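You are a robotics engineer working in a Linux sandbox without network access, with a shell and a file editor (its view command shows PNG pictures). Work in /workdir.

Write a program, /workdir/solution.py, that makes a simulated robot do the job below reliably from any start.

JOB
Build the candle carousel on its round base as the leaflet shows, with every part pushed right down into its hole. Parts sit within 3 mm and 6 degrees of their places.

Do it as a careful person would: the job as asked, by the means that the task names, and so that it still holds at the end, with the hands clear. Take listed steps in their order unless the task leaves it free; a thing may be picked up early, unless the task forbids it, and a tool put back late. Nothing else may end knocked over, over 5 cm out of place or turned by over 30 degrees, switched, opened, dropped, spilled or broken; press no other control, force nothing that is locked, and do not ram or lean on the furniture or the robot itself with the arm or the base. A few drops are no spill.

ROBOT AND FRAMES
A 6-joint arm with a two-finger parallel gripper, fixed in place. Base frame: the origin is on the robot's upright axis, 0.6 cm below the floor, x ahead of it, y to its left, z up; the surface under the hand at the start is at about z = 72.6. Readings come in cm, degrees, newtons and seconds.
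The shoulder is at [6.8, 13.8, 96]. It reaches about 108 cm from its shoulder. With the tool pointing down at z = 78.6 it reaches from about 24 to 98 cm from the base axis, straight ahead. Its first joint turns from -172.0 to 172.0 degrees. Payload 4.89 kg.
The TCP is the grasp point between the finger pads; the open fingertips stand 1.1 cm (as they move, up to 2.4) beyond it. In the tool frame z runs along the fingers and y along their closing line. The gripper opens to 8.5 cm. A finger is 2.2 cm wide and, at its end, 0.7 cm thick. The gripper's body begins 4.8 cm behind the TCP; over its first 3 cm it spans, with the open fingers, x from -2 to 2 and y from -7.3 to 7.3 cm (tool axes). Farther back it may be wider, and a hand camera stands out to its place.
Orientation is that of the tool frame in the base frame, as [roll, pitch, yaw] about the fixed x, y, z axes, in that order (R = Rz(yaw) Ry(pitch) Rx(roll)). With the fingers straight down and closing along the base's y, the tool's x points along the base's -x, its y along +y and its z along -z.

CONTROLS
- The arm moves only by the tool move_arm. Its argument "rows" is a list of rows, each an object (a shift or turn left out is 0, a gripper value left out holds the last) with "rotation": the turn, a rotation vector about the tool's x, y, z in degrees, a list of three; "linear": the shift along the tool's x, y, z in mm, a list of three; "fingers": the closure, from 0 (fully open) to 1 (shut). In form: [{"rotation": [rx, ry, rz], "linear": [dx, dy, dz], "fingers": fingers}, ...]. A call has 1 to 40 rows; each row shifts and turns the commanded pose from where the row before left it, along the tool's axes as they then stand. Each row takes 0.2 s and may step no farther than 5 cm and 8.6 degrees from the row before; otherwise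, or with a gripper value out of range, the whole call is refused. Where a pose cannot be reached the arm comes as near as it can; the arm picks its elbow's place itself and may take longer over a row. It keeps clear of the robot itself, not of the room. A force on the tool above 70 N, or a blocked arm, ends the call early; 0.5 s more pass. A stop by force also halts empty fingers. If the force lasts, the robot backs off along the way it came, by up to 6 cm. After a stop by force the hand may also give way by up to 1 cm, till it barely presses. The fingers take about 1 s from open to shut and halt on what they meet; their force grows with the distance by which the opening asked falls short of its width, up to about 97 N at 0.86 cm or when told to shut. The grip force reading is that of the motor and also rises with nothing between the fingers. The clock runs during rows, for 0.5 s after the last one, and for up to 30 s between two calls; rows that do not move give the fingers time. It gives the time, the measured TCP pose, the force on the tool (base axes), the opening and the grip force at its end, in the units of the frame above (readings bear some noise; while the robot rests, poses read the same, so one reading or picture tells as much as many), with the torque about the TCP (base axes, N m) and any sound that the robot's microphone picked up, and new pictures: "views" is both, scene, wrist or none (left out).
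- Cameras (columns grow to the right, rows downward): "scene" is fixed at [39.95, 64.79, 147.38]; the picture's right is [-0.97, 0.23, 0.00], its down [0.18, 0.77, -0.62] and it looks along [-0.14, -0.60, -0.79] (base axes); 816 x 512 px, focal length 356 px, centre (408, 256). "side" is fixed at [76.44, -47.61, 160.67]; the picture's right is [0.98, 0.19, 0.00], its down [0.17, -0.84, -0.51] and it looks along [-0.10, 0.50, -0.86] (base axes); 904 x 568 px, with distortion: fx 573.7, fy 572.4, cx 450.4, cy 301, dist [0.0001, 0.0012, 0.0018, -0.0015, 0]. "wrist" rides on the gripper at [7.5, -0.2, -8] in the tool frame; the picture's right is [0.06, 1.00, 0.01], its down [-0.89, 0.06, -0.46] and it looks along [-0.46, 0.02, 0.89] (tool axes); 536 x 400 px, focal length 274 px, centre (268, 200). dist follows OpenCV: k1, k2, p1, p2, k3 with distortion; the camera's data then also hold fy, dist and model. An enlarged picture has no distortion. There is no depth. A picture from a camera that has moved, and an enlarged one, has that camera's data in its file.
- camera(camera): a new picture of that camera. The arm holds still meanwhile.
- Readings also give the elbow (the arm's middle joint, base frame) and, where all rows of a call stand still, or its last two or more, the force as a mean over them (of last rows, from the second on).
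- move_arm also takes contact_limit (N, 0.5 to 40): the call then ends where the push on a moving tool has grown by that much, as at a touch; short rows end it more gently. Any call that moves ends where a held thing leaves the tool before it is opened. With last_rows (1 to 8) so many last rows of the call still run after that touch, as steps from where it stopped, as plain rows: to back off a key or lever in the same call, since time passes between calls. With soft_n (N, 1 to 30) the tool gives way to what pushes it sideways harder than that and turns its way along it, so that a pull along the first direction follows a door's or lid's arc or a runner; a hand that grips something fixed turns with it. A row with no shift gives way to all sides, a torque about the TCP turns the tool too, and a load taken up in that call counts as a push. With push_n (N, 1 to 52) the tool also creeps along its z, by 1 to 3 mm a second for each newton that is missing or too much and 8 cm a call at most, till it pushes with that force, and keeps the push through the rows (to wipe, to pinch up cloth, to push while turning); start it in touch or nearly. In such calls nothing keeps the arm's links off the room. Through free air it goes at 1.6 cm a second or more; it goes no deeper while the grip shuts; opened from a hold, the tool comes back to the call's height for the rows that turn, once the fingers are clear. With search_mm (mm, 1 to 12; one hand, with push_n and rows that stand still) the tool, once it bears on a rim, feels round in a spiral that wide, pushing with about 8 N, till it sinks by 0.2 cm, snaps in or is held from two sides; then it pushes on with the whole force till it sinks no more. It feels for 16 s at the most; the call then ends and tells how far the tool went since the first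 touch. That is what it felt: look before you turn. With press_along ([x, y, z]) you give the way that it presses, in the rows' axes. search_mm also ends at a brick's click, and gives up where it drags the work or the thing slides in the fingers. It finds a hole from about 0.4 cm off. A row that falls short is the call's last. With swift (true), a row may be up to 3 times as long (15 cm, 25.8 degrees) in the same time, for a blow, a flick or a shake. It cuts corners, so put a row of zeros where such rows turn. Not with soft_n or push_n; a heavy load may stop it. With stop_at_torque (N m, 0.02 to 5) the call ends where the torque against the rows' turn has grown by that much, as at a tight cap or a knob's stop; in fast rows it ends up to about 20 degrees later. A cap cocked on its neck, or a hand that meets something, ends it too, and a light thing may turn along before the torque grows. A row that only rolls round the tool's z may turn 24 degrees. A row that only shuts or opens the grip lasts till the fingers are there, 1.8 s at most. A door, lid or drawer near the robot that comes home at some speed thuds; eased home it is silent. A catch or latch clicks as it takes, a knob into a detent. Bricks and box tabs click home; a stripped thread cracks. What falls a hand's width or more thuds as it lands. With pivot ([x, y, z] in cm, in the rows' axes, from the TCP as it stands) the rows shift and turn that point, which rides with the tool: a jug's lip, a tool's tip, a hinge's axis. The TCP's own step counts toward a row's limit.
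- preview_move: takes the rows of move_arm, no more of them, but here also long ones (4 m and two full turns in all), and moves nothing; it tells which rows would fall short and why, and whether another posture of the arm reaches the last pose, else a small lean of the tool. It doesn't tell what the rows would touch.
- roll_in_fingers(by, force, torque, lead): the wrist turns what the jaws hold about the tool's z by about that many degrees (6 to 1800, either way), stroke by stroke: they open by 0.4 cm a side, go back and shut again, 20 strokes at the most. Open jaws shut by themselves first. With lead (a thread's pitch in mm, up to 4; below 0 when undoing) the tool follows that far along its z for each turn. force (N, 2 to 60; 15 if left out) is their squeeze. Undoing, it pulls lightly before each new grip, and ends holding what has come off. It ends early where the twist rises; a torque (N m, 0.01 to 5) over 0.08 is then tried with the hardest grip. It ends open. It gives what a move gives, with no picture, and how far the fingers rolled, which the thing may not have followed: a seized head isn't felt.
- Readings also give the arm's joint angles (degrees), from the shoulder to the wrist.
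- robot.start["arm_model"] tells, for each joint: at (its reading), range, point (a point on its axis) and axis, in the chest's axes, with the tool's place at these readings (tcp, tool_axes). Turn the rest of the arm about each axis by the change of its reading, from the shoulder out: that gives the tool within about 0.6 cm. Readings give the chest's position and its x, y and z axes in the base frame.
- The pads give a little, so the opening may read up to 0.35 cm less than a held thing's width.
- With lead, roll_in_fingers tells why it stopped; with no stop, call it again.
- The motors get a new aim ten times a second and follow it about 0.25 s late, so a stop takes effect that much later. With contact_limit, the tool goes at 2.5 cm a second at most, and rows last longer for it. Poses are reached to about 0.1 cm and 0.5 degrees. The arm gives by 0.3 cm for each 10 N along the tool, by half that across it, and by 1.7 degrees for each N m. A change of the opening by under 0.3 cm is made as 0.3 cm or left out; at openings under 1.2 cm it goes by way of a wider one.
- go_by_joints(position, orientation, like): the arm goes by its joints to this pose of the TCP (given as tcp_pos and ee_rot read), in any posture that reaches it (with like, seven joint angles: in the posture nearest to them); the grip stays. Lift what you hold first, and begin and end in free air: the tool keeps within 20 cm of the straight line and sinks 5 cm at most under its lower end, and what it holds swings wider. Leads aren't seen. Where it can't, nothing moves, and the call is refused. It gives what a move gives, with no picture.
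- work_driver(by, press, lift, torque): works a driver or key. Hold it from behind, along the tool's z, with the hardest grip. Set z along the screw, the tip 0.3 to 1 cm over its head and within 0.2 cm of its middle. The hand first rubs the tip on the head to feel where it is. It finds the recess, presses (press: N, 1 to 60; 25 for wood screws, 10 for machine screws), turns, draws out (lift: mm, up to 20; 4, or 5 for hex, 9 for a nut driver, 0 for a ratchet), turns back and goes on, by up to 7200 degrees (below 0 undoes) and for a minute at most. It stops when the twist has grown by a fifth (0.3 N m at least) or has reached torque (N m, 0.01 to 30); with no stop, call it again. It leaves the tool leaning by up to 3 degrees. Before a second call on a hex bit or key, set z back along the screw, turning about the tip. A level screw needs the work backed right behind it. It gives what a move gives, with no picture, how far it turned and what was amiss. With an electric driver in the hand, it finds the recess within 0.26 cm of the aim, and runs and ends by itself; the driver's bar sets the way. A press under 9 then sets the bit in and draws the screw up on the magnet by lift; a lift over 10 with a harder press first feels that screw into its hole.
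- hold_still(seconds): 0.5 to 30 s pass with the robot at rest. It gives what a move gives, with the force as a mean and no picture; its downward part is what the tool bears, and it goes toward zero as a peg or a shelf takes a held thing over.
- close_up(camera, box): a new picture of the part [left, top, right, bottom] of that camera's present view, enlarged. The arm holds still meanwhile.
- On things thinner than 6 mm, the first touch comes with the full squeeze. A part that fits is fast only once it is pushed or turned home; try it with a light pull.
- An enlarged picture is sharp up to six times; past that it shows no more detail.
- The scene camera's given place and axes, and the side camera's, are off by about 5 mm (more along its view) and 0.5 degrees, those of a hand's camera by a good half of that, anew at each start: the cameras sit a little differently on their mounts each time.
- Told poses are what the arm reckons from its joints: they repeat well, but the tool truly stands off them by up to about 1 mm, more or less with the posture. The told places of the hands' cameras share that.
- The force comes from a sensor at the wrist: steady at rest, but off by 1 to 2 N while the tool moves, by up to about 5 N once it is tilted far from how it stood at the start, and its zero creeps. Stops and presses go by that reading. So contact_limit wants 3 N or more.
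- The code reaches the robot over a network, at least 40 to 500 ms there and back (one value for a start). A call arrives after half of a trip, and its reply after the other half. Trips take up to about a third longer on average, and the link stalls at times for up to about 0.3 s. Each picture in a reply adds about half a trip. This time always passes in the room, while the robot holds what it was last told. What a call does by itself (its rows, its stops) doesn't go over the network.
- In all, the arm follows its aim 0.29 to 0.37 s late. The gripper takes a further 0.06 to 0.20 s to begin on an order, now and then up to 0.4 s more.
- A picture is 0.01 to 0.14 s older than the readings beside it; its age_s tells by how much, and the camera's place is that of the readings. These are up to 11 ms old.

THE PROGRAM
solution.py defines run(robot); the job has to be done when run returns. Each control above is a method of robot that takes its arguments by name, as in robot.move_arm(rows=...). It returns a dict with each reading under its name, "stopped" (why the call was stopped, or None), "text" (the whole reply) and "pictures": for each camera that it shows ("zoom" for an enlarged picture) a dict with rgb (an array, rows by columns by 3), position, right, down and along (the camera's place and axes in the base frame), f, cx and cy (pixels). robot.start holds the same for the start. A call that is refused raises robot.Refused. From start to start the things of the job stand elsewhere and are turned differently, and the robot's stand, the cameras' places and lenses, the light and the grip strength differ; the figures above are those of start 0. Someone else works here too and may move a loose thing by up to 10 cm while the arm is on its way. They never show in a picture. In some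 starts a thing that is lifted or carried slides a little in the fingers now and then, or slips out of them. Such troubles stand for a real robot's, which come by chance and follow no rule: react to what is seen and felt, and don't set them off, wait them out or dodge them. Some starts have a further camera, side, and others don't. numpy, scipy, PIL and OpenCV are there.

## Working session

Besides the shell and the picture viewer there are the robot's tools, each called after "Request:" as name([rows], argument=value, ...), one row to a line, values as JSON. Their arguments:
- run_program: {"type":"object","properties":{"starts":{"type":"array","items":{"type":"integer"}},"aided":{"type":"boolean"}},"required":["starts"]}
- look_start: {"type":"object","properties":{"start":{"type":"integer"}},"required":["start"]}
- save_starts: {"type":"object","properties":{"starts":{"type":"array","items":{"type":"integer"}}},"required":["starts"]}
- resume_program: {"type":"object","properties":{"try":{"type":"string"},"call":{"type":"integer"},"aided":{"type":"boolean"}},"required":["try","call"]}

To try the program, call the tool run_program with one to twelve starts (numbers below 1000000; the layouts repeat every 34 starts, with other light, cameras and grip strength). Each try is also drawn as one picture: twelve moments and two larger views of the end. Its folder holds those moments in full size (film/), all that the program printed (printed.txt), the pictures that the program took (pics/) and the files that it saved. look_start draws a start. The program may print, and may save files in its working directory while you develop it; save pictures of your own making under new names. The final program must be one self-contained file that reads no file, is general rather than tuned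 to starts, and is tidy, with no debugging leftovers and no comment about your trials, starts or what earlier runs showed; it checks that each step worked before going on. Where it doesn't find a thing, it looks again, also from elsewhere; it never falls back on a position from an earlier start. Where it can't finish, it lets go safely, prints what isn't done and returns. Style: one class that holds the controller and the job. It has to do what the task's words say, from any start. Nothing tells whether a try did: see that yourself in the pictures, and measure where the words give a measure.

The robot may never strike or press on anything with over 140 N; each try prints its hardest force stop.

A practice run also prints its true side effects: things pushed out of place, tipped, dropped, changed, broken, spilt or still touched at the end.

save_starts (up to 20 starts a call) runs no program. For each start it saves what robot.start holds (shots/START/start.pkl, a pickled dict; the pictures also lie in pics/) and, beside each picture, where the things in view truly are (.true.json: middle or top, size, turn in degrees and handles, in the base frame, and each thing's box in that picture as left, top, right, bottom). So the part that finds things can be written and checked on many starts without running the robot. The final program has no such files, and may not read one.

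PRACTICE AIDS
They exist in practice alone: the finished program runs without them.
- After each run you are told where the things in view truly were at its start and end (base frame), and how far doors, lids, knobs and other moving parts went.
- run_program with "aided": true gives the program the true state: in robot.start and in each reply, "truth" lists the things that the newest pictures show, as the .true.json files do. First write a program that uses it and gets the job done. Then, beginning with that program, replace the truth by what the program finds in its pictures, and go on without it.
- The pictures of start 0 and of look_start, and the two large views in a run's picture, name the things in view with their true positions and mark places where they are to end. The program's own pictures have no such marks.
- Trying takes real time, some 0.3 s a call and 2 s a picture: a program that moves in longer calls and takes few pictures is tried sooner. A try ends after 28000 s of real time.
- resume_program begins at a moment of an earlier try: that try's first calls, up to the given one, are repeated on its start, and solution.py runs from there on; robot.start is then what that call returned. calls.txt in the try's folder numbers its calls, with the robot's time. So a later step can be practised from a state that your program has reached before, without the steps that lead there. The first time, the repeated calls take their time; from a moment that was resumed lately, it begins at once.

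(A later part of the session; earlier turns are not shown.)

```bash
cd /workdir && sed -n 420,700p src/n_job.py
```

```text
    def amiss(self, part):
        """Whether a part in its hole stands proud or leans. The pushes on single vanes cock the hub till all are in."""
        allowed = {"cross": 0.9, "candle": 2.5, "hub": np.inf if self.due() else 1.6}.get(part.kind, np.inf)
        return part.proud > FLUSH or angle(part.pose[:3, 2], Z) > allowed

    def put_right(self, part):
        part.pushes += 1
        if part.kind == "cross" and part.proud > OVER_PINS:
            self.line_up(part)
        if part.kind == "candle" and part.proud <= FLUSH:
            self.straighten(part)
        else:
            self.push_on_top(part, part.seat, HARDER_PUSHES if part.proud > FLUSH else FIRST_PUSHES[:1])
        self.inspect()

    def straighten(self, candle):
        """Takes a candle that leans in its cup, and sets it upright."""
        upright = pose((swing(candle.pose[:3, 2], Z) @ candle.pose)[:3, :3], put(self.base.pose, candle.seat[:3, 3]))
        plan = self.choose([candle], Record(poses=upright @ symmetries("candle"), seats=[], costs=np.zeros(1), rise=0))
        if plan:
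            self.grasp(plan)
            home = upright @ inv(candle.grip)
            self.slide(home, 0.1, contact_limit=10)
            self.press(candle, home, FIRST_PUSHES[:1])
            self.release(candle)

    def lay_down(self, places):
        """Lays the held part on one of the places, or else on a free place just as it is held, and finds it there."""
        part = self.held
        as_held = resting_places(part.kind, self.others(), self.tray, [(pose(part.pose[:3, :3]), 0)])
        for short, goals in product((0, 0.7, 1.5, 3), (places, as_held)):
            goals = Record(**{**vars(goals), "poses": shift(short * Z) @ goals.poses})
            index = self.carry(goals)
            if index is not None:
                break
        else:
            raise RuntimeError(f"there is no way to lay the {part.kind} down")
        self.slide(shift(-(0.15 + short) * Z) @ goals.poses[index] @ inv(part.grip), 0.25, contact_limit=3)
        self.release(part)
        self.find_again(part)

    def drag(self, parts):
        """Draws a part that the fingers can't get round toward open space, under a light push of the shut fingertips."""
        part = parts[self.failures % len(parts)]
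        things, middle, skin = self.others(part), put(part.pose, part.shape.middle), put(part.pose, part.shape.skin)
        column = middle + np.arange(part.shape.radius, -0.1, -0.1)[:, None] * Z
        touches = pushes(column[(distance_to([part], column, 1.0) < 0.7).argmax()] - 0.4 * Z, 0, (0, 25, 50))
        reach = access(things, touches, 0, 3.0)
        touches, reach = touches[np.argsort(reach)[:24]], np.sort(reach)[:24]
        ways, shares = ring(3.0, 16), np.array([0, 0.3, 0.6, 1])[:, None, None]
        room = distance_to(things, skin + 0.3 * Z + (shares * ways)[:, :, None], 3.0)
        outward = np.maximum(-20 - put(inv(self.tray.pose), skin + ways[:, None])[..., 0].min(1), 0)
        squeeze = np.minimum(clearance(things, shift(shares * ways)[:, :, None] @ touches, 0).min(0) - 0.2, 0)
        openness = room.mean((0, 2)) + 5 * room.min(2).mean(0) - outward - self.whims(16) / 10
        costs = reach / 10 - 20 * squeeze - openness[:, None]
        way, touch = np.unravel_index(costs.argmin(), costs.shape)
        self.fingers(0.1)
        if not (np.isfinite(costs.min()) and self.travel(shift(3 * Z) @ touches[touch])):
            raise RuntimeError(f"no {part.kind} can be taken")
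        self.slide(shift(-1.0 * Z) @ touches[touch], 0.25, contact_limit=3)
        LOG("drag", way=self.tray.pose[:3, :3].T @ ways[way], cost=costs.min(), off=self.tool[:3, 3] - touches[touch][:3, 3], force=self.force)
        self.slide(shift(ways[way]) @ self.tool, 0.2, push_n=5, press_along=(-self.tool[2, :3]).tolist())
        LOG("drag", off=self.tool[:3, 3] - touches[touch][:3, 3], force=self.force)
        self.slide(shift(BACK_OFF * Z) @ self.tool, 0.6)
        self.find_again(part)

    def find_again(self, part):
        spot = np.r_[put(part.pose, part.shape.middle)[:2], self.tray.pose[2, 3]]
        views = [self.look(spot, 13, self.side(azimuth, 28), 30) for azimuth in (90, 180, 270, 0)]
        self.forget(part)
        self.search(views, spot)
        LOG("laid", views[-1], self.parts[-1:], parts=len(self.parts), moved=apart(part.shape, part.pose, self.parts[-1].pose))

    def foreseen(self, kind):
        """The parts of the carousel as they will stand when the last one of that kind is due."""
        things = [self.base]
        for due in list(ORDER)[:list(ORDER).index(kind) + 1]:
            holder = next(thing for thing in things if thing.kind == SEATS[due].holder)
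            things += [thing_at(due, holder.pose @ seat, self.scale) for seat in seats_of(due, self.scale)]
        return things[1:] if kind == "vane" else things[1:-1]

    def look_ahead(self):
        """Moves a part that the carousel would put out of the hand's reach, and tells whether there was one."""
        for part in self.parts:
            things = self.others(part) + self.foreseen(part.kind)
            if awkwardness(part, things) < awkwardness(part, self.others(part)) + 4:
                continue
            plan = self.choose([part], resting_places(part.kind, things, self.tray))
            if plan:
                self.take(plan)
                self.lay_down(plan.goals)
                return True
        return False

    def add(self, kind):
        """Puts one more part of the kind in, or else lays one where it is easier to take."""
        loose = [part for part in self.parts if part.kind == kind and part.seat is None]
        if not loose:
            raise RuntimeError(f"a {kind} is missing")
        for radius in (10, 18, np.inf):
            # What lies on or by the base goes first, as the growing carousel will shut it in.
            near = [part for part in loose if np.linalg.norm(
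                put(inv(self.base.pose) @ part.pose, part.shape.skin)[:, :2], axis=1).min() < radius * self.scale]
            plan = near and self.plan(near)
            if plan:
                break
        direct = plan and plan.goals.seats is not None
        if not plan:
            self.drag(loose)
        elif not (self.take(plan) and (direct or plan.grip.skew) and self.insert()):
            self.lay_down(self.free_places(plan.part) if direct else plan.goals)

    def plan(self, parts):
        """The best way to take one of the parts to a seat, at once or by way of a free place."""
        best = self.choose(parts, self.free_seats(parts[0].kind))
        for part in parts:
            if not best or best.cost > 6:
                best = self.choose([part], self.free_places(part), best.cost if best else np.inf) or best
        return best

    # ------------------------------------------------------------ checking the work

    def look_at_carousel(self):
        height = max([put(part.pose, part.shape.skin)[:, 2].max() - self.tray.pose[2, 3] for part in self.seated()] + [4])
        return [self.look(put(self.base.pose, height / 2 * Z), 14, self.side(azimuth, 52), 36, subjects=self.seated())
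                for azimuth in (95, 155, 205, 265)]

    def inspect(self):
        """Checks what is built so far. If a part seems to have come out, a wider look round has to confirm it."""
        built = self.seated()
        self.review(self.look_at_carousel(), built)
        self.unsure = len(self.seated()) < len(built)

    def find_base(self, views):
        """Notes where the base now stands, as it lies loose on the tray."""
        near, others = showing(views, self.base)[-8:], self.others(self.base)

        def tried(start, reach):
            trial = thing_at("base", start, self.scale)
            trial.support = fit(trial, near, others, reach, (3, 3, 0, 0, 0, 20)).support
            return trial

        trials = [tried(self.base.pose, 0.5)]
        if trials[0].support < 0.45:
            evidence = evidence_for({"brown"}, near, [self.tray], self.tray)
            starts = self.base.pose @ shift(np.mgrid[-12:12.5:0.5, -12:12.5:0.5, :1].reshape(3, -1).T)
            inner, outer = (evidence("brown", put(starts, ring(radius, 36, 0, BASE_TOP) * self.scale)) for radius in (10.3, 12))
            trials += [tried(start @ turn(Z, yaw), 1.5) for start in (self.base.pose, starts[(inner - outer).sum(1).argmax()])
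                       for yaw in range(-40, 50, 10)]
        best = max(trials, key=lambda trial: trial.support)
        LOG("review", kind="base", support=best.support, first=trials[0].support, moved=apart(best.shape, best.pose, self.base.pose))
        if best.support > 0.33 and apart(best.shape, best.pose, self.base.pose) > 0.15:
            motion = best.pose @ inv(self.base.pose)
            self.move_with(self.base, motion)
            self.follow_tray(views, motion)

    def follow_tray(self, views, motion):
        """Finds out whether the tray, with the parts on it, has shared a motion of the base."""
        trials = [thing_at("tray", at, self.scale) for at in (self.tray.pose, motion @ self.tray.pose)]
        stayed, moved = (fit(trial, views, self.seated(), reach, ON_TABLE).support for trial, reach in zip(trials, (0.3, 1.5)))
        LOG("NOTE", stayed=stayed, moved=moved, by=apart(self.tray.shape, self.tray.pose, trials[1].pose))
        if moved > max(stayed - 0.02, 0.3):
            for part in self.parts:
                spot = np.r_[put(part.pose, part.shape.middle)[:2], self.tray.pose[2, 3] - 0.3]
                if part.seat is None and distance_to([self.tray], spot[None], 1.0)[0] < 0:
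                    part.pose = trials[1].pose @ inv(self.tray.pose) @ part.pose
            self.tray.pose = trials[1].pose

    def review(self, views, parts):
        """Checks the parts against the views, and searches for those that are no longer where they were."""
        self.find_base(views)
        self.steady(views, self.base)
        faint = []
        for part in sorted(parts, key=lambda part: list(ORDER).index(part.kind)):
            holder = part.seat is not None and self.holder(part.kind)
            trials = [thing_at(part.kind, at, self.scale) for at in (part.pose, at_rest(part.kind, holder, part.seat) if holder else part.pose)]
            fits = [(fit(trial, showing(views, part), self.others(part), reach), trial) for trial, reach in zip(trials, (0.9, 0.5))]
            result, seen = max(fits, key=lambda pair: pair[0].support)
            LOG("review", kind=part.kind, support=result.support, samples=result.samples, moved=apart(part.shape, part.pose, seen.pose))
            if result.support > (0.28 if holder else 0.33):
                part.pose = seen.pose
            elif result.samples > 60:
                self.forget(part)
                if result.support > 0.22:
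                    faint.append(part)
        self.search(views)
        for part in faint:
            if self.missing(part.kind):
                self.parts.append(part)
        for kind in ORDER:
            self.sort_out(kind, views)
        LOG("sorted", views[-1], self.seated(), proud=" ".join("%s%.2f" % (p.kind[:2], p.proud) for p in self.seated()), parts=len(self.parts))

    def sort_out(self, kind, views):
        """Notes which parts of a kind are in their holes, and by how much they stand proud."""
        holder, fitting, inside = self.holder(kind), SEATS[kind], []
        place, play = seats_of(kind, self.scale)[0, :3, 3], 1.3 if kind == "cross" else 0.5
        for part in (part for part in self.parts if part.kind == kind):
            part.seat = None
            if holder:
                own = inv(holder.pose) @ part.pose
                part.proud = own[2, 3] - place[2]
                if (abs(np.hypot(*own[:2, 3]) - np.hypot(*place[:2])) < play and angle(own[:3, 2], Z) < 13
                        and -0.5 < part.proud < fitting.depth * self.scale - 0.2):
                    inside.append(part)
        if holder and kind in ("tree", "vane"):
            if inside:
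                x, y, _ = np.array([put(inv(holder.pose) @ part.pose, part.shape.middle) for part in inside]).T
                twist = np.angle(np.sum((x + 1j * y) ** ORDER[kind]), deg=True) / ORDER[kind]
                holder.pose = holder.pose @ turn(Z, twist)
            else:
                match_holes(holder, views, self.others(holder))
        for part in inside:
            free = self.free_seats(kind)
            nearest = apart(part.shape, free.poses, part.pose).argmin()
            if np.linalg.norm((free.poses[nearest] - part.pose)[:2, 3]) < play:
                part.seat = free.seats[nearest]

    # ------------------------------------------------------------ the job

    def due(self):
        """The kinds of part that aren't all in, in the leaflet's order."""
        return [kind for kind, count in ORDER.items() if len(self.seated(kind)) < count]

    def step(self):
        """Does what is due next, and tells whether there was anything left to do."""
        amiss = [part for part in self.seated() if part.pushes < 3 and self.amiss(part)]
        if self.palette is None:
            self.survey()
            self.unsure = len(self.parts) < sum(ORDER.values())
        elif self.held:
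            self.slide(shift((SEATS[self.held.kind].depth + 1) * Z) @ self.tool, 0.4, contact_limit=8)
            if self.failures % 2 == 0 or self.held.kind != self.due()[0] or not self.insert():
                self.lay_down(self.free_places(self.held))
        elif self.unsure:
            self.review(self.look_round() + self.look_at_carousel(), self.parts)
            self.unsure = False
        elif not self.ready:
            self.ready = self.idle > PATIENCE / 2 or not self.look_ahead()
        elif amiss:
            self.put_right(amiss[0])
        elif self.due():
            self.add(self.due()[0])
        else:
            return False
        return True

    def build(self):
        most = 0
        while self.idle < PATIENCE:
            MARK(self, (self.due() + [None])[0])
            try:
                if not self.step():
                    break
            except (RuntimeError, self.robot.Refused) as trouble:
                print(trouble)
                LOG("TROUBLE", what=str(trouble))
                self.failures, self.unsure = self.failures + 1, True
            self.idle += 1
            if len(self.seated()) > most:
                most, self.idle, self.failures = len(self.seated()), 0, 0
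        self.finish()

    def finish(self):
        """Leaves the hand empty and clear, and tells what isn't done."""
        moves = [lambda: self.held and self.carry(resting_places(self.held.kind, self.others(), self.tray)),
                 lambda: self.held and self.slide(shift(-30 * Z) @ self.tool, 0.4, contact_limit=4),
                 lambda: self.held and self.release(self.held),
                 lambda: self.tray and self.look(self.on_tray(12 * Z), 16, self.side(180, 25), 48)]
        for move in moves:
            try:
                move()
            except (RuntimeError, self.robot.Refused) as trouble:
                print(trouble)
        undone = [f"{ORDER[kind] - len(self.seated(kind))} x {kind} not put in" for kind in self.due()]
        undone += [f"a {part.kind} stands {10 * part.proud:.0f} mm proud" for part in self.seated() if part.proud > 0.3]
        print("Not done: " + ", ".join(undone) if undone else "The carousel is built.")
```

```bash
cd /workdir && cat src/m_controller.py && cat src/b_things.py && cat q78.py ev.py
```

```text
# ---------------------------------------------------------------- the controller and the job

STILL, LOST_TOUCH = {"linear": [0, 0, 0]}, "left the tool"
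SURFACE, FLUSH, PATIENCE = 73.0, 0.2, 18
OVER_PINS = 1.3
FIRST_PUSHES, HARDER_PUSHES = (1, 1.6, 2.4), (1.6, 2.4, 3.2)
ON_TABLE = (3, 3, 3, 0, 0, 6)


class CarouselBuilder:
    """Builds the carousel. A step that doesn't work out raises RuntimeError; the builder then looks round afresh."""

    def __init__(self, robot):
        self.robot = robot
        self.fixed, self.parts = [], []
        self.tray = self.base = self.leaflet = self.held = self.palette = None
        self.mount, self.scale, self.weight = np.eye(4), 1.0, np.zeros(3)
        self.failures = self.idle = 0
        self.unsure = self.ready = False
        self.chance = np.random.default_rng(0)
        self.note(robot.start)
        self.camera = view_of(robot.camera(camera="wrist")["pictures"]["wrist"])
        self.lens = inv(self.tool) @ self.camera.eye

    # ------------------------------------------------------------ moving

    def note(self, reply):
        """Takes the readings from a reply, and tells why the call was stopped, if it was."""
        self.tool = pose(Rotation.from_euler("xyz", reply["ee_rot"], degrees=True).as_matrix(), reply["tcp_pos"])
        self.gap, self.force = reply["finger_gap"], np.array(reply.get("mean force", reply["ft_force"]), float)
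        if self.held:
            self.held.pose = self.tool @ self.held.grip
        return reply.get("stopped")

    def send(self, rows, **options):
        for first in range(0, len(rows), 40):
            stopped = self.note(self.robot.move_arm(rows=rows[first:first + 40], **options))
            if self.held and (self.gap < self.held.pinch - 0.1 or LOST_TOUCH in str(stopped)):
                self.check_hold()
            if stopped:
                return stopped
        return None

    def check_hold(self):
        """Shuts the fingers, in case they have lost the part."""
        self.note(self.robot.move_arm(rows=[{"fingers": 1.0}] + [STILL] * 4))
        self.held.pinch = self.gap
        if self.gap < 0.1:
            part, self.held = self.held, None
            self.forget(part)
            raise RuntimeError(f"the {part.kind} slipped out of the fingers")

    def forget(self, part):
        self.parts = [other for other in self.parts if other is not part]

    def slide(self, tool, step=1.5, **options):
        """Goes straight to a tool pose, and goes on after a stop that only means that the fingers lost touch."""
        for _ in range(5):
            stopped = self.send(rows_along(self.tool, straight_line(self.tool, tool, step)), **options)
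            if LOST_TOUCH not in str(stopped):
                break
        return stopped

    def fingers(self, gap):
        self.send([{"fingers": closure(gap)}])

    def weigh(self):
        """Notes the force that is read with nothing in touch."""
        self.send([STILL] * 2)
        self.weight = self.force

    def others(self, *left_out):
        return [thing for thing in self.fixed + self.parts if all(thing is not one for one in (*left_out, self.held))]

    def load(self):
        return put(self.held.grip, self.held.shape.skin) if self.held else None

    def reachable(self, poses):
        """Whether the robot itself finds the way through these tool poses within its reach."""
        poses = poses[np.unique(np.linspace(0, len(poses) - 1, 38).round().astype(int))]
        return "short" not in self.robot.preview_move(rows=rows_along(self.tool, poses))["text"]

    def travel(self, tool):
        """Goes to a tool pose by a clear way, and tells whether there was one."""
        step = 3.0 if self.held else 4.5
        for _, stops in zip(range(3), routes(self.others(), self.tool, tool, self.gap, self.load())):
            legs = [joint_line(a, b, step, 7.5) for a, b in zip(stops, stops[1:])]
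            if not self.reachable(np.concatenate(legs)):
                continue
            starts = [self.tool] + [leg[-1] for leg in legs]
            rows = [row for start, leg in zip(starts, legs) for row in rows_along(start, leg) + [STILL] * 2]
            stopped = self.send(rows, contact_limit=15) if self.held and self.unsure else self.send(rows)
            if stopped or np.linalg.norm(self.tool[:3, 3] - tool[:3, 3]) > 1.0:
                raise RuntimeError(f"the arm didn't arrive ({stopped})")
            return True
        return False

    # ------------------------------------------------------------ looking

    def picture(self, points=None):
        """A picture of the hand camera, enlarged so that it just holds the points."""
        if points is None:
            shot = self.robot.camera(camera="wrist")["pictures"]["wrist"]
        else:
            self.camera.eye, size = self.tool @ self.lens @ self.mount, self.camera.size
            pixels = np.clip(project(self.camera, points)[0], 0, size)
            extent = size * np.clip(1.1 * (np.ptp(pixels, axis=0) / size).max() + 0.04, 0.2, 1)
            corner = np.clip((pixels.min(0) + pixels.max(0) - extent) / 2, 0, size - extent)
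            shot = self.robot.close_up(camera="wrist", box=np.r_[corner, corner + extent].tolist())["pictures"]["zoom"]
        view = view_of(shot, self.mount, self.tool, self.gap)
        if self.palette is not None:
            view.colours = colours_in(view, self.palette)
        return view

    def look(self, target, radius, side, distance, heading=None, subjects=()):
        """A picture of what lies round the target, from as near to that side and distance as the arm gets."""
        sides = put(swing(Z, side), unit(np.vstack([Z, ring(0.2, 6, 0, 1), ring(0.45, 8, 0, 1), ring(0.8, 8, 20, 1)])))
        sides = sides[sides[:, 2] > 0.15]
        marks = np.vstack([put(thing.pose, thing.shape.skin[:30]) for thing in subjects] + [target + 3 * Z]) + 0.2 * Z
        hidden = np.array([1 - in_sight(self.others(*subjects), marks, target + way * distance).mean() for way in sides])
        which, far, roll = np.array(list(product(range(len(sides)), (0.85, 1, 1.25, 1.6), range(0, 360, 24)))).T
        ways, ray = sides[which.astype(int)], unit(self.lens[:3, :3] @ [0, -0.25, 1])
        tools = shift(target + ways * distance * far[:, None]) @ swing(ray, -ways) @ turn(ray, roll) @ shift(-self.lens[:3, 3])
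        joints = joints_for(tools)
        cost = (angle(ways, side) / 12 + 4 * np.abs(np.log(far)) + 6 * hidden[which.astype(int)]
                + np.abs(joints - joints_for(self.tool)).max(1) / 100 + angle(tools[:, :3, 2], -Z) / 60)
        if heading is not None:
            cost += angle(tools[:, :3, 0], heading) / 20
        order = np.flatnonzero(joint_room(joints) > 3)
        order = order[np.argsort(cost[order])][:500]
        for tool in tools[order][clearance(self.others(), tools[order], self.gap, self.load(), 2.5) > 2.4][:30:3]:
            if self.travel(tool):
                return self.picture(target + ring(radius, 4) @ (self.tool @ self.lens)[:3, :3].T)
        return self.picture()

    def on_tray(self, point):
        return put(self.tray.pose, np.asarray(point, float) * self.scale)

    def side(self, azimuth, lean):
        """The direction that leans by so many degrees from the upright, toward that azimuth of the tray."""
        return (self.tray.pose @ turn(Z, azimuth) @ turn(Y, lean))[:3, 2]

    def set_tray(self, at, kind="kit"):
        """Notes where the tray is. The kit is the tray together with the base."""
        self.tray = thing_at(kind, at, self.scale)
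        self.fixed[:2] = self.tray, thing_at("room", at, self.scale)

    def find_tray(self):
        """Finds the tray from the fixed cameras and from high above it, and gives the pictures of it."""
        views = [view_of(shot) for name, shot in self.robot.start["pictures"].items() if name != "wrist"]
        self.slide(shift(max(SURFACE + 40 - self.tool[2, 3], 0) * Z) @ self.tool, 4.0)
        self.fingers(3.0)
        home = self.tool
        for aside in (0, -15, 15, -30):
            self.slide(about(SHOULDER, turn(Z, aside)) @ home, 4.0)
            views.append(self.picture())
            score, at = match_tray(views, SURFACE)
            if score < 0.26 - 0.04 * self.failures:
                continue
            self.set_tray(at)
            self.fixed[2:] = [thing_at("unseen", at)] + [thing_at("leaflet", at @ shift([19, y, 0]), 1.1) for y in (-12, 12)]
            close = [self.look(self.on_tray([-3, y, 0]), 26, self.side(180, 12), 46) for y in (-8, 8)]
            for along, self.scale in product((0, -2.5, 2.5), (0.96, 1.02, 0.92)):
                self.set_tray(at @ shift(along * Y))
                fit(self.tray, close, [], 3.5, ON_TABLE)
                if self.convincing(fit(self.tray, close, [], 1.5, ON_TABLE, calibrate=True), 0.45):
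                    self.set_tray(self.tray.pose)
                    return close
        raise RuntimeError("the tray isn't to be found")

    def searching_widely(self):
        return self.failures > 0 and len(self.parts) < sum(ORDER.values())

    def look_round(self):
        """Pictures that show every spot on and round the tray from several sides."""
        stations = [(-12, -24, 200), (-10, -26, 300), (12, -24, 220), (14, -22, 110), (-12, -16, 60), (-14, 0, 330),
                    (-12, 2, 170), (14, -2, 240), (14, 4, 100), (14, 28, 290), (14, 28, 170), (10, 28, 60),
                    (-12, 28, 330), (-12, 26, 110), (-10, 30, 230)]
        if self.searching_widely():
            stations += [(12, 48, 270), (14, 50, 330), (28, 48, 240), (28, 40, 170), (30, 30, 120), (-4, 40, 280),
                         (28, -32, 180), (28, -32, 250)]
        return ([self.look(self.on_tray([8, -27, 7]), 15, self.side(azimuth, 40), 36) for azimuth in (235, 275, 315)]
                + [self.look(self.on_tray([x, y, 0]), 18, self.side(azimuth + 35 * self.failures, 27), 40)
                   for x, y, azimuth in stations])

    def calibrate(self, views):
        """Fits the hand camera's mount, and the tray's place and size, to the views and to some of the bare base."""
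        views = views + [self.look(self.on_tray(BASE_TOP * Z), 10.5, self.side(azimuth, 25), 34, self.side(heading, 90))
                         for azimuth, heading in [(90, 70), (180, 180), (270, 270), (0, 340)]]
        for reach in (1.5, 1.5, 0.8, 0.8, 0.4, 0.2):
            result = fit(self.tray, views, [], reach, ON_TABLE, calibrate=True)
            self.mount, self.scale = self.mount @ result.mount, self.scale * result.growth
            self.set_tray(self.tray.pose)
            for view in views:
                view.eye = view.eye @ result.mount
        if not self.convincing(result, 0.45):
            raise RuntimeError("the tray doesn't look as it should")
        self.steady(views, self.tray)
        return views

    def steady(self, views, thing):
        """Corrects each view by a thing in it, as the camera's told pose is a little off in each posture of the arm."""
        for view in views:
            seen = thing_at(thing.kind, thing.pose, self.scale)
            result = fit(seen, [view], self.parts, 0.5, (0.07, 0.07, 0.07, 0.2, 0.2, 0.2), centre=view.eye[:3, 3])
            if result.support > 0.33 and result.samples > 80:
                view.eye = thing.pose @ inv(seen.pose) @ view.eye


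# ---------------------------------------------------------------- the things of the job, at their nominal size

COLOURS = ("dark", "blue", "wood", "brown", "red", "green", "white", "brass", "steel", "pale")
ORDER = {"turntable": 1, "tree": 3, "pillar": 4, "cross": 1, "candle": 4, "hub": 1, "vane": 6}
TABLE, BASE_TOP, BOSS_TOP, CUP_TOP, DISC_TOP, SHAFT_TOP, HUB_TOP = -0.87, 1.6, 2.25, 3.33, 2.08, 20.0, 2.65
PILLAR_HOLES, CUPS, TREE_HOLES = ring(6.8, 4, 45, BASE_TOP), ring(9, 4, 0, CUP_TOP), ring(3.2, 3, 0, DISC_TOP)
RACK_HOLES = np.array(list(product((5.22, 11.5), (-26.15, -31.7), [1.6])))
SLOTS = turn(Z, np.arange(6) * 60) @ shift([1.55, 0, HUB_TOP])
# For each part: what holds it and where, how deep it goes in, the depth that shows it has entered, and the push (N).
SEATS = {kind: Record(holder=holder, at=at, depth=depth, entered=entered, push=push) for
         kind, holder, at, depth, entered, push in [
             ("turntable", "base", shift([(BOSS_TOP - 1.32) * Z]) @ turn(Z, 60), 1.32, 0.6, 12),
             ("tree", "turntable", shift(TREE_HOLES - 0.7 * Z), 0.7, 0.42, 8),
             ("pillar", "base", shift(PILLAR_HOLES - 1.3 * Z), 1.3, 0.6, 16),
             ("cross", "base", shift([14.57 * Z]) @ turn(Z, 45), 6.36, 0.22, 24),
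             ("candle", "base", shift(CUPS - 1.56 * Z), 1.56, 0.6, 16),
             ("hub", "turntable", shift([18.23 * Z]) @ turn(Z, 30), 1.77, 0.7, 14),
             ("vane", "hub", SLOTS, 1.3, 0.7, 7)]}
BLADE, LEAFLET_LEAN = shift(0.6 * Z) @ turn(X, 30), turn(Y, 28)
TABLE_TOP = np.array(list(product(np.linspace(-23, 42, 20), np.linspace(-37, 64, 28), [TABLE])))


@lru_cache(None)
def model(kind):
    if kind in ("kit", "tray", "base"):
        tray = [box("blue", -21, 17, -36.45, 36.45, TABLE, 0),
                box("red", -21, 17, 34.75, 35.9, 0, 1.58), box("red", -21, 17, -35.9, -34.75, 0, 1.58),
                box("wood", -18.1, -15.35, -6.25, 9.25, 0, 1.0), box("wood", -17.2, -8.2, 14.7, 17.7, 0, 1.4),
                box("wood", 4.3, 13.3, 14.7, 17.7, 0, 1.4), box("wood", -18.4, 14.5, 21.57, 23.95, 0, 2.2),
                box("wood", 3.4, 13.27, -33.45, -24.4, 0, 1.6), box("wood", 8.3, 12.7, -19.55, -15.2, 0, 1.6)]
        cup = [(1.1, BASE_TOP), (1.7, 1.83), (1.04, 1.86), (1.04, 3.0), (1.12, CUP_TOP)]
        base = [turned("brown", [(10.8, 0), (10.96, 0.15), (10.96, 1.45), (10.9, BASE_TOP)]),
                turned("brass", [(1.58, BASE_TOP), (1.5, BOSS_TOP)]),
                *(turned("brass", cup, shift(place)) for place in ring(9, 4))]
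        holes = [rim(ring(0.66, 32) + hole) for hole in PILLAR_HOLES] + [rim(ring(0.835, 32) + hole) for hole in CUPS]
        holes.append(rim(ring(0.455, 24, 0, BOSS_TOP)))
        return shape(tray) if kind == "tray" else shape(tray + base if kind == "kit" else base, holes)
    if kind == "unseen":
        return shape([box("dark", -25, 26, -40, 42, 0, 20.5)])
    if kind == "room":
        return shape([box("dark", -28, 60, -44, 90, -6, TABLE), box("dark", -30, 50, -90, -46, -6, 18),
                      box("dark", -30, 7, 49, 90, TABLE, 55), box("dark", -30, 50, 74, 90, TABLE, 55)])
    if kind == "leaflet":
        return shape([box("white", 0, 0.2, -21.1, 21.1, 0, 31.2, LEAFLET_LEAN)])
    if kind == "turntable":
        return shape([turned("red", [(0.5, 8.3), (0.8, 8.68), (0.8, 11.08), (0.5, 11.5)]),
                      turned("white", [(4.99, 1.32), (4.99, DISC_TOP)]),
                      turned("steel", [(0.1, 0), (0.295, 0.4), (0.295, 19.6), (0.1, SHAFT_TOP)])],
                     [rim(ring(0.395, 24) + hole) for hole in TREE_HOLES])
    if kind == "tree":
        return shape([turned("green", [(1.3, 1.3), (1.3, 2.2), (0.82, 2.7), (1.0, 2.7), (1.0, 3.6), (0.55, 4.1),
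                                       (0.7, 4.1), (0.7, 4.73), (0.05, 6.12)]),
                      turned("wood", [(0.2, 0), (0.35, 0.2), (0.35, 0.7)]), turned("brown", [(0.74, 0.7), (0.74, 1.3)])])
    if kind == "pillar":
        return shape([turned("wood", [(0.42, 0), (0.6, 0.3), (0.6, 1.3), (1.12, 1.3), (1.12, 2.1), (0.75, 2.8),
                                      (0.9, 3.4), (0.75, 4), (0.9, 4.7), (0.9, 11.25), (0.74, 12), (0.91, 12.6),
                                      (0.72, 13.2), (0.9, 13.6), (0.9, 14.3), (0.4, 14.3), (0.4, 15.5), (0.13, 16)])])
    if kind == "cross":
        bar = rounded([(-8, -1.09, 0.82), (8, -1.09, 0.82), (8, 1.09, 0.82), (-8, 1.09, 0.82)])
        return shape([slab("red", bar, 0.03, 0.97, turn(Z, yaw)) for yaw in (0, 90)],
                     [rim(ring(0.467, 24) + hole) for hole in ring(6.8, 4, 0, 0.97)] + [rim(ring(0.357, 24, 0, 0.97))])
    if kind == "candle":
        return shape([turned("red", [(0.6, 0), (0.695, 0.18), (0.69, 2.5), (0.6, 7.31), (0.235, 7.96)]),
                      turned("white", [(0.06, 7.96), (0.06, 8.66)])])
    if kind == "hub":
        mouth = [(-0.418, -0.318, 0), (0.418, -0.318, 0), (0.418, 0.318, 0), (-0.418, 0.318, 0)]
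        return shape([turned("brown", [(2.2, 0), (2.36, 0.15), (2.36, HUB_TOP)]),
                      turned("brass", [(0.41, HUB_TOP), (0.59, 3.1), (0.545, 3.42), (0.09, 4.2)])],
                     [rim(put(slot, mouth)) for slot in SLOTS])
    blade = rounded([(3.4, -1.1, 0), (9.8, -2.6, 1.2), (9.8, 2.6, 1.2), (3.4, 1.1, 0)])
    peg = [(-0.3, 0), (-0.3, -1.1), (-0.18, -1.3), (0.18, -1.3), (0.3, -1.1), (0.3, 0)]
    return shape([slab("wood", blade, -0.13, 0.13, BLADE), box("wood", -0.395, 4.2, -0.395, 0.395, 0.015, 1.185),
                  slab("wood", peg, -0.395, 0.395, pose(np.stack([Y, Z, X], 1)))])


def seats_of(kind, scale):
    return pose(SEATS[kind].at[:, :3, :3], SEATS[kind].at[:, :3, 3] * scale)


def at_rest(kind, holder, seat):
    """The pose of a part in its seat. A vane droops a little."""
    return holder.pose @ seat @ turn(Y, 4.0 * (kind == "vane"))


def thing_at(kind, at, scale=1.0):
    return Record(kind=kind, shape=resized(model(kind), scale), pose=at, seat=None, proud=0.0, pushes=0)
from ev import *
import base
def L(tag,view=None,things=(),**k):
    if tag=='review': print(k['kind'][:2],'%.2f'%k['support'],end=' ')
    elif tag=='sorted': print('\n  ',k)
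base.LOG=L
for run,cs,c0,c1 in [('044_start6019',852,862,876),('044_start6019',1350,1336,1350),('042_start5022',737,725,737),('044_start6029',805,793,805)]:
  for st in (0,1):
    b=builder(run,cs); vs=shots(run,c0,c1,b)[-4:]
    if not st: b.steady=lambda v:None
    b.review(vs,b.seated()); print('   tilt',' '.join('%s%.1f'%(p.kind[:2],angle(p.pose[:3,2],Z)) for p in b.seated()))
from base import *
def shot(run,i):
    a=pickle.load(open(f'/workdir/runs/{run}/shot{i}.pkl','rb')); p=dict(a['pic']); p['rgb']=cv2.imdecode(p['rgb'],1)
    v=view_of(p,a['mount'],a['tool'],a['gap']); v.truth=a['truth']; v.raw=p; return v
def mk(d):
    t=thing_at(d['kind'],d['pose'],d['scale']); t.seat=d['seat']; return t
def state(run,call=None):
    fs=sorted(glob.glob(f'/workdir/runs/{run}/state*.pkl'),key=lambda f:int(f.split('state')[-1][:-4]))
    return next(d for d in (pickle.load(open(f,'rb')) for f in fs) if d['palette']) if call is None else pickle.load(open(f'/workdir/runs/{run}/state{call}.pkl','rb'))
def event(run,n):
    e=pickle.load(open(f'/workdir/runs/{run}/ev{n}.pkl','rb')); v=shot(run,e['shot']); v.colours=colours_in(v,Record(**state(run)['palette']))
    return v,[mk(d) for d in e['things']],[mk(d) for d in e['all']],e
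if __name__=='__main__':
    ims=[];lab=[]
    for a in sys.argv[1:]:
        if '_' in a: run=a; continue
        if a[0]=='s': ims.append(shot(run,int(a[1:])).raw['rgb']); lab.append(a); continue
        v,th,al,e=event(run,int(a)); ims.append(overlay(v,th,[t for t in al if all(t.kind!=q.kind or apart(t.shape,t.pose,q.pose)>1.5 for q in th)],2)); lab.append(a+e['tag'])
    mont(ims,min(len(ims),3 if len(ims)<7 else 4),labels=lab,size=(536,400) if len(ims)<7 else (402,300))
def builder(run,call=None):
    D=state(run,call); b=CarouselBuilder.__new__(CarouselBuilder)
    b.fixed,b.parts=[mk(d) for d in D['fixed']],[mk(d) for d in D['parts']]
    b.tray,b.mount,b.scale,b.palette=b.fixed[0],D['mount'],D['scale'],Record(**D['palette'])
    if len(b.fixed) < 4: b.fixed.append(thing_at('base', b.tray.pose, b.scale))
    b.leaflet, b.base = b.fixed[2:]
    b.held=None; b.failures=b.idle=0; b.chance=np.random.default_rng(0); return b
def shots(run,c0,c1,b):
    out=[]
    for i in range(len(glob.glob(f'/workdir/runs/{run}/shot*.pkl'))):
        c=pickle.load(open(f'/workdir/runs/{run}/shot{i}.pkl','rb'))['call']
        if c0<c<=c1:
            v=shot(run,i); v.eye=view_of(v.raw,b.mount).eye; v.colours=colours_in(v,b.palette); v.n=i; out.append(v)
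    return out
```

```bash
cd /workdir && cat src/d_vision.py
```

```text
# ---------------------------------------------------------------- pictures

def view_of(picture, mount=np.eye(4), tool=None, gap=None):
    """A picture with its camera; the mount corrects the told place of the hand camera."""
    u, _, v = np.linalg.svd(np.stack([picture[axis] for axis in ("right", "down", "along")], 1))
    image = cv2.GaussianBlur(np.asarray(picture["rgb"], np.float32), (0, 0), 0.8)
    grain = np.median(np.linalg.norm(image[::4, 2:] - image[::4, :-2], axis=2))
    return Record(image=image, grain=grain, eye=pose(u @ v, picture["position"]) @ mount, f=picture["f"],
                  centre=np.array([picture["cx"], picture["cy"]]) - 0.5, size=np.array(image.shape[1::-1]),
                  tool=tool, gap=gap, colours=None)


def project(view, points):
    """Pixels and depths."""
    own = (points - view.eye[:3, 3]) @ view.eye[:3, :3]
    return own[..., :2] / np.maximum(own[..., 2:], 0.01) * view.f + view.centre, own[..., 2]


def framed(view, pixels, border=3):
    return np.all((pixels >= border) & (pixels < view.size - 1 - border), -1)


def pick(image, pixels):
    """The image's values at those pixels."""
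    flat = np.clip(pixels.reshape(-1, 2), -9, 9999).astype(np.float32)
    grid = np.resize(flat, (-(-len(flat) // 1024), 1024, 2))
    values = cv2.remap(image, grid, None, cv2.INTER_LINEAR, borderMode=cv2.BORDER_REPLICATE)
    return values.reshape(-1, *image.shape[2:])[:len(flat)].reshape(pixels.shape[:-1] + image.shape[2:])


def past_fingers(view, points):
    """Which of the points the hand leaves in view."""
    if view.tool is None:
        return np.ones(len(points), bool)
    balls = finger_balls(round(view.gap, 1))
    centres, ways = put(view.tool, balls[:, :3]) - view.eye[:3, 3], points - view.eye[:3, 3]
    along = unit(ways) @ centres.T
    missed = (centres ** 2).sum(1) - along ** 2 > balls[:, 3] ** 2
    return np.all(missed | (along > np.linalg.norm(ways, axis=1)[:, None]) | (along < 0), 1)


def visible_edges(view, thing, others, most=260):
    """The indices of a thing's edge samples that show in the view, and which of them lie on an outline."""
    form = thing.shape
    ways = unit(put(inv(thing.pose), view.eye[:3, 3]) - form.points)
    first, second = (np.einsum("ij,ij->i", ways, normals) for normals in (form.first, form.second))
    outline = (first * second < 0) & ((form.sort == RIDGE) | (form.sort == ROUND))
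    crease = (np.minimum(first, second) > 0.12) & (form.sort <= RIDGE)
    across = np.sqrt(np.maximum(1 - np.einsum("ij,ij->i", ways, form.along) ** 2, 0))
    chosen = np.flatnonzero((outline | crease | (form.sort == RIM) & (first > 0.12)) & (across > 0.2))
    chosen = chosen[framed(view, project(view, put(thing.pose, form.points[chosen]))[0])]
    if len(chosen):
        run = np.cumsum((form.length * across)[chosen])
        chosen = chosen[np.unique(np.searchsorted(run, np.arange(0, run[-1], max(run[-1] / most, 0.08))))]
        chosen = chosen[past_fingers(view, put(thing.pose, form.points[chosen]))]
        outward = unit(form.first[chosen] + form.second[chosen] * (form.sort[chosen, None] != RIM))
        chosen = chosen[in_sight([thing, *others], put(thing.pose, form.points[chosen] + 0.05 * outward),
                                 view.eye[:3, 3])]
    return chosen, outline[chosen]


def edge_matches(view, thing, chosen, outline, reach):
    """For each edge sample, the picture's edges across it: where they lie and how likely they are its own."""
    form = thing.shape
    pixels, depth = project(view, put(thing.pose, form.points[chosen]))
    along, outward = (project(view, put(thing.pose, form.points[chosen] + 0.01 * step[chosen]))[0] - pixels
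                      for step in (form.along, form.first + form.second))
    along = unit(along)
    normal = along[:, ::-1] * [1, -1]
    normal *= np.where(np.sum(normal * outward, 1) < 0, -1, 1)[:, None]
    zoom = view.f / np.median(depth)
    half = int(np.clip(reach * zoom, 3, 45)) + 2
    steps = np.arange(-half, half + 1.0)
    lines = pixels[:, None] + normal[:, None] * steps[:, None]
    strips = pick(view.image, lines + along[:, None] * np.array([-1.5, 0, 1.5])[:, None, None, None])
    profile = strips.mean(0)
    slope = np.linalg.norm(profile[:, 2:] - profile[:, :-2], axis=2)
    askew = np.linalg.norm(strips[2] - strips[0], axis=2)[:, 2:-2] / 1.5
    before, here, after = slope[:, :-2], slope[:, 1:-1], slope[:, 2:]
    faint = (2.5 * view.grain) ** 2 + (0.02 * profile[:, 2:-2].mean(2) + 0.3) ** 2
    weight = ((here >= before) & (here > after)) * here ** 2 / (here ** 2 + 2 * askew ** 2 + faint)
    offset = steps[2:-2] + np.clip(0.5 * (before - after) / np.minimum(before - 2 * here + after, -1e-9), -1, 1)
    if view.colours is not None:
        for colour in set(form.colour[chosen][outline]) & set(view.colours):
            rows = outline & (form.colour[chosen] == colour)
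            own = pick(view.colours[colour], lines[rows]) / 255
            weight[rows] *= 0.35 + 0.45 * own[:, :-4] + 0.2 * own[:, :-4] * (1 - own[:, 4:])
    return Record(view=view, points=form.points[chosen], normal=normal, zoom=zoom, weight=weight, outline=outline,
                  found=offset + np.sum(pixels * normal, 1)[:, None])


def fit(thing, views, others, reach=0.5, slack=(3, 3, 3, 40, 40, 40), axes=np.eye(3), centre=None, calibrate=False):
    """Moves a thing till its edges lie on those in the views, and gives its support there.

    The slack says how far it may be off, along and about the given axes (cm, degrees). With calibrate, its size and
    the camera's mount are fitted too, and the result tells their changes.
    """
    start, centre = thing.pose, put(thing.pose, thing.shape.middle) if centre is None else centre
    spread = np.r_[slack[:3], np.radians(slack[3:]), np.array([0.03, 0.4, 0.4, 0.4, 0.01, 0.01, 0.01]) * calibrate]
    state = np.zeros(13)
    moved = lambda: shift(axes @ state[:3]) @ about(centre, pose(spin(axes @ state[3:6]))) @ start
    mount = lambda: pose(spin(state[10:]), state[7:10])
    trial, sighted = Record(shape=thing.shape, pose=start), None
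    for reach in [*np.geomspace(reach, 0.1, max(int(np.log2(reach / 0.1) + 1.5), 1)), 0.1]:
        trial = Record(shape=resized(thing.shape, 1 + state[6]) if calibrate else thing.shape, pose=moved())
        looks = [Record(**{**vars(view), "eye": view.eye @ mount()}) for view in views]
        if sighted is None or apart(trial.shape, trial.pose, sighted) > 0.25:
            samples, sighted = [visible_edges(look, trial, others) for look in looks], trial.pose
        matches = [(view, edge_matches(look, trial, *sample, reach))
                   for view, look, sample in zip(views, looks, samples) if len(sample[0]) > 5]
        for blur in reach * np.array([0.5, 0.45, 0.4, 0.35, 0.3, 0.25]):
            normal, pull, supports = np.eye(13), -state / np.maximum(spread, 1e-9), []
            at, seat = moved(), mount()
            for view, m in matches:
                eye = view.eye @ seat
                points = put(at, m.points * (1 + state[6]) * thing.shape.scale / trial.shape.scale)
                own = (points - eye[:3, 3]) @ eye[:3, :3]
                flat = own[:, :2] / own[:, 2:]
                misses = m.found - np.sum((flat * view.f + view.centre) * m.normal, 1)[:, None]
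                width = max(blur * m.zoom, 0.8)
                votes = m.weight * np.exp(-0.5 * (misses / width) ** 2)
                total = votes.sum(1) + 1e-9
                trust = total / (total + 0.25) * np.where(m.outline, 1, 0.6) / (6 * width ** 2)
                seen = np.c_[m.normal, -np.sum(m.normal * flat, 1)] * view.f / own[:, 2:]
                world = seen @ eye[:3, :3].T
                slopes = np.c_[world @ axes, np.cross(points - centre - axes @ state[:3], world) @ axes,
                               np.sum(world * (points - at[:3, 3]), 1), -seen, np.cross(seen, own)] * spread
                normal += slopes.T @ (slopes * trust[:, None])
                pull += slopes.T @ (trust * (votes * misses).sum(1) / total)
                near = m.weight * np.exp(-0.5 * (misses / max(0.05 * m.zoom, 1.0)) ** 2)
                supports.append(np.c_[near.max(1), np.where(m.outline, 1, 0.4)])
            state += np.linalg.solve(normal, pull) * spread
    thing.pose = moved()
    supports = np.vstack(supports + [[0, 8]])
    return Record(support=np.average(supports[:, 0], weights=supports[:, 1]), samples=len(supports) - 1,
                  growth=1 + state[6], mount=mount())
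```

```bash
cd /workdir && cat base.py lg.py; grep -n "" runs/047_start6038/log.txt | sed -n '/c3[6-9][0-9] /,/c47[0-9] /p' | cut -c1-200 | head -150
```

```text
import glob,pickle,time,os,sys
_src=''.join(open(f).read() for f in sorted(glob.glob('/workdir/src/[a-y]_*.py'))); open('/tmp/all.py','w').write(_src); exec(compile(_src,'/tmp/all.py','exec'))
from dv import load,mont,Rof
np.set_printoptions(suppress=True,linewidth=200,precision=3)
def overlay(view,things,others=(),z=2):
    im=np.clip(view.image,0,255).astype(np.uint8); im=cv2.resize(im,None,fx=z,fy=z,interpolation=cv2.INTER_CUBIC)
    for t in things:
        c,o=visible_edges(view,t,[x for x in list(things)+list(others) if x is not t],600)
        for q,oo in zip(project(view,put(t.pose,t.shape.points[c]))[0],o): cv2.circle(im,tuple(np.round((q*z+(z-1)/2)*8).astype(int)),6,(0,255,0) if oo else (0,255,255),-1,cv2.LINE_AA,3)
    return im
def survey(run):
    D=load(run); vs=[view_of(a['pic'],D['mount'],a['tool'],a['gap']) for a in D['log']]
    fx=[thing_at(k,D['tray'],D['scale']) for k in ('tray',)]
    return D,vs,fx
KIND={'carousel turntable':'turntable','small turned tree':'tree','turned pillar':'pillar','carousel cross':'cross','thin candle':'candle','vane hub':'hub','wooden vane':'vane'}
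def truths(D):
    T={}
    for a in D['log']:
        tr=a.get('truth') or []
        for t in (tr['things'] if isinstance(tr,dict) else tr):
            if t['name'] in KIND: T[(t['name'],tuple(np.round(t['centre'])))]=t
    return list(T.values())
DBG=0
LOG=MARK=lambda *a,**k:None
def offline(run):
    D,vs,fx=survey(run); b=CarouselBuilder.__new__(CarouselBuilder); b.scale=D['scale']; b.fixed=[]; b.set_tray(D['tray']); b.held=None; b.failures=0; b.chance=np.random.default_rng(0)
    P=[thing_at(k,p,D['scale'] if k!='leaflet' else 1) for k,p in pickle.load(open(f'runs/{run}/parts.pkl','rb'))]
    b.fixed.append(P[0]); b.parts=P[1:]; return b
import sys,re,glob
def val(l,k):
    m=re.search(k+r'=(\[[^\]]*\]|\S+)',l); 
    if not m: return None
    s=m.group(1)
    return [float(x) for x in s[1:-1].split()] if s[0]=='[' else s
for run in sys.argv[1:]:
  for f in sorted(glob.glob(f'/workdir/runs/{run}/log.txt')):
    print('#',f.split('/')[-2]); cur=''
    for l in open(f):
        l=l.rstrip(); w=l.split()
        if l.startswith('=='):
            if cur: print(cur)
            cur=f'{w[1][:4]}{w[2]} c{w[4]}'
            if w[1]=='None': cur+=' '+' '.join(w[5:])
            continue
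        if len(w)<3 or not w[0].isdigit(): continue
        t=w[2]
        if t=='before': cur+=f' #{w[0]} t{float(val(l,"tilt")):.0f} ${float(val(l,"cost")):.1f}'+(f' skew{val(l,"skew")}' if float(val(l,"skew")) else '')
        elif t=='grip':
            if val(l,'slid')=='True': cur+=f' SLID#{w[0]}{val(l,"move")}'
        elif t=='down': cur+=f' d{val(l,"off")[2]:.2f}'
        elif t=='push': cur+=f' p{val(l,"off")[2]:.2f}/{val(l,"force")[2]:.0f}'
        elif t=='seated': cur+=f' s{max(val(l,"support")):.2f}'
        elif t=='sorted': cur+=f' #{w[0]} SORT n{len(w)-4} '+' '.join(x for x in l.split('proud=')[1].split()[:-1] if abs(float(x[2:]))>0.13)+(' '+w[-1])*(w[-1]!='parts=20')
        elif t=='review' and float(val(l,'support'))<0.38: cur+=f' low:{val(l,"kind")}{val(l,"support")}'
        elif t in('TROUBLE','NOTE','PREVIEW','laid'): cur+=' '+l[:110]
    print(cur)
149:138 c364 push off=[0.08 0.07 0.75] force=[-0.15 -0.46 19.50]
150:139 c365 push off=[0.07 0.08 0.75] force=[-0.45 -0.67 25.65]
151:140 c366 push off=[0.21 0.03 0.59] force=[-0.05 -0.74 35.63]
152:141 c367 push off=[0.20 0.03 0.59] force=[0.16 -0.55 38.88]
153:142 c368 push off=[0.15 0.04 0.02] force=[-1.12 -0.74 45.47]
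154:143 c369 push off=[0.15 0.04 0.02] force=[-4.14 -0.67 51.37]
155:144 c370 ease off=0.00 force=[0.46 0.87 15.13]
156:145 c383 review kind=base support=0.53 first=0.53 moved=0.09
157:146 c383 review kind=turntable support=0.65 samples=794 moved=0.07
158:147 c383 review kind=tree support=0.51 samples=599 moved=0.19
159:148 c383 review kind=tree support=0.51 samples=604 moved=0.31
160:149 c383 review kind=tree support=0.55 samples=642 moved=0.26
161:150 c383 review kind=pillar support=0.59 samples=867 moved=0.06
162:151 c383 review kind=pillar support=0.57 samples=869 moved=0.88
163:152 c383 sorted proud=tu0.01 tr-0.02 tr-0.01 tr0.00 pi0.08 pi0.04 parts=20
164:== pillar 2 call 383 parts 20 real 897 cpu 114
165:153 c388 before support=0.55 move=[-0.00 0.10 0.00] tilt=19.90 cost=0.32 skew=0.00 grip=[-3.21 0.00 9.52] axis=[0.34 -0.00 -0.94]
166:154 c391 shut error=[-0.05 0.05 -0.04] gap=-0.04 force=[-0.66 2.02 -0.19] squeeze=43.10
167:155 c393 grip slid=False support=[0.54 0.54] move=[0.01 -0.01 -0.00] turn=[-0.06 -0.11 0.02]
168:156 c396 grip slid=False support=[0.59 0.59] move=[0.02 0.01 -0.00] turn=[0.01 0.04 -0.00]
169:157 c398 holder support=0.75 samples=168 move=[-0.03 0.06 -0.04] turn=[0.00 0.00 0.17]
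170:158 c398 grip slid=False support=[0.59 0.59] move=[0.02 0.01 -0.00] turn=[-0.05 0.05 0.02]
171:159 c401 down nudge=[0.00 0.00 0.00] off=[-0.02 0.02 -0.17] force=[0.29 -0.54 0.40]
172:160 c402 down off=[0.03 0.01 -0.61] force=[0.19 -0.54 -0.60] firm=True
173:161 c403 push off=[0.03 -0.02 0.54] force=[-1.71 -0.31 14.49]
174:162 c404 push off=[0.04 -0.01 0.54] force=[-2.05 -0.71 16.91]
175:163 c405 push off=[0.05 -0.01 0.01] force=[-2.67 0.04 21.08]
176:164 c406 push off=[0.03 0.00 -0.35] force=[-3.50 1.30 23.92]
177:165 c407 ease off=0.00 force=[0.69 0.16 2.60]
178:166 c410 holder support=0.80 samples=182 move=[-0.04 0.06 -0.06] turn=[0.00 0.00 0.13]
179:167 c410 seated support=[0.61] off=[0.04 0.03 0.08] turn=[0.28 -0.40 -0.14]
180:== pillar 3 call 410 parts 20 real 973 cpu 118
181:168 c414 before support=0.49 move=[0.02 0.11 0.00] tilt=20.01 cost=0.39 skew=0.00 grip=[-3.21 0.00 9.52] axis=[0.34 0.00 -0.94]
182:169 c417 shut error=[0.04 0.06 -0.05] gap=-0.04 force=[-0.55 1.83 0.38] squeeze=42.80
183:170 c419 grip slid=False support=[0.53 0.53] move=[0.01 0.03 -0.00] turn=[0.18 -0.10 -0.07]
184:171 c422 grip slid=False support=[0.57 0.57] move=[-0.01 -0.02 0.00] turn=[0.11 -0.06 -0.03]
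185:172 c424 holder support=0.73 samples=131 move=[-0.06 0.04 -0.02] turn=[0.00 0.00 0.12]
186:173 c424 grip slid=False support=[0.56 0.56] move=[0.03 -0.02 -0.00] turn=[0.03 -0.03 -0.00]
187:174 c428 down nudge=[0.00 0.00 0.00] off=[-0.01 0.02 -0.20] force=[-0.24 0.28 0.29]
188:175 c429 down off=[0.05 0.04 -0.27] force=[0.26 0.88 0.69] firm=True
189:176 c431 NOTE pull=[-0.42 0.68 -2.86]
190:177 c433 push off=[0.15 0.00 0.97] force=[-4.50 1.00 14.72]
191:178 c434 push off=[0.14 -0.01 0.59] force=[-4.75 1.97 22.04]
192:179 c435 push off=[0.14 0.01 0.17] force=[-5.00 2.35 22.56]
193:180 c436 push off=[0.12 0.02 -0.27] force=[-4.94 2.32 22.67]
194:181 c437 ease off=-0.01 force=[0.26 2.38 3.39]
195:182 c440 holder support=0.75 samples=179 move=[-0.06 0.05 -0.03] turn=[0.00 0.00 0.08]
196:183 c440 seated support=[0.53] off=[0.03 0.06 0.11] turn=[-0.23 0.36 -0.08]
197:184 c452 review kind=base support=0.51 first=0.51 moved=0.09
198:185 c452 review kind=turntable support=0.62 samples=723 moved=0.38
199:186 c452 review kind=tree support=0.50 samples=470 moved=0.26
200:187 c452 review kind=tree support=0.49 samples=483 moved=0.20
201:188 c452 review kind=tree support=0.55 samples=588 moved=0.24
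202:189 c452 review kind=pillar support=0.59 samples=869 moved=0.08
203:190 c452 review kind=pillar support=0.36 samples=828 moved=0.23
204:191 c452 review kind=pillar support=0.57 samples=867 moved=0.09
205:192 c452 review kind=pillar support=0.60 samples=831 moved=0.26
206:193 c452 sorted proud=tu0.01 tr-0.02 tr-0.02 tr-0.00 pi0.07 pi-0.03 pi0.04 pi0.04 parts=20
207:== cross 0 call 452 parts 20 real 1069 cpu 125
208:194 c456 before support=0.59 move=[0.07 -0.03 0.00] tilt=0.36 cost=1.02 skew=0.00 grip=[0.00 0.00 2.21] axis=[-0.00 0.00 -1.00]
209:195 c459 shut error=[-0.05 0.01 0.08] gap=-0.01 force=[0.24 0.84 -0.63] squeeze=20.20
210:196 c461 grip slid=False support=[0.57 0.57] move=[0.03 -0.02 0.00] turn=[0.06 -0.06 0.04]
211:197 c464 grip slid=False support=[0.52 0.52] move=[0.01 0.01 -0.00] turn=[0.01 -0.10 -0.10]
212:198 c466 holder support=0.69 samples=172 move=[-0.05 0.04 -0.05] turn=[0.00 0.00 0.08]
213:199 c466 grip slid=False support=[0.50 0.50] move=[-0.00 -0.01 0.00] turn=[0.03 -0.05 -0.02]
214:200 c467 holder support=0.71 samples=161 move=[-0.04 0.02 0.02] turn=[-0.00 0.20 0.00]
215:201 c472 down nudge=[0.00 0.00 0.00] off=[-0.03 0.04 -0.22] force=[-0.41 0.36 0.57]
```

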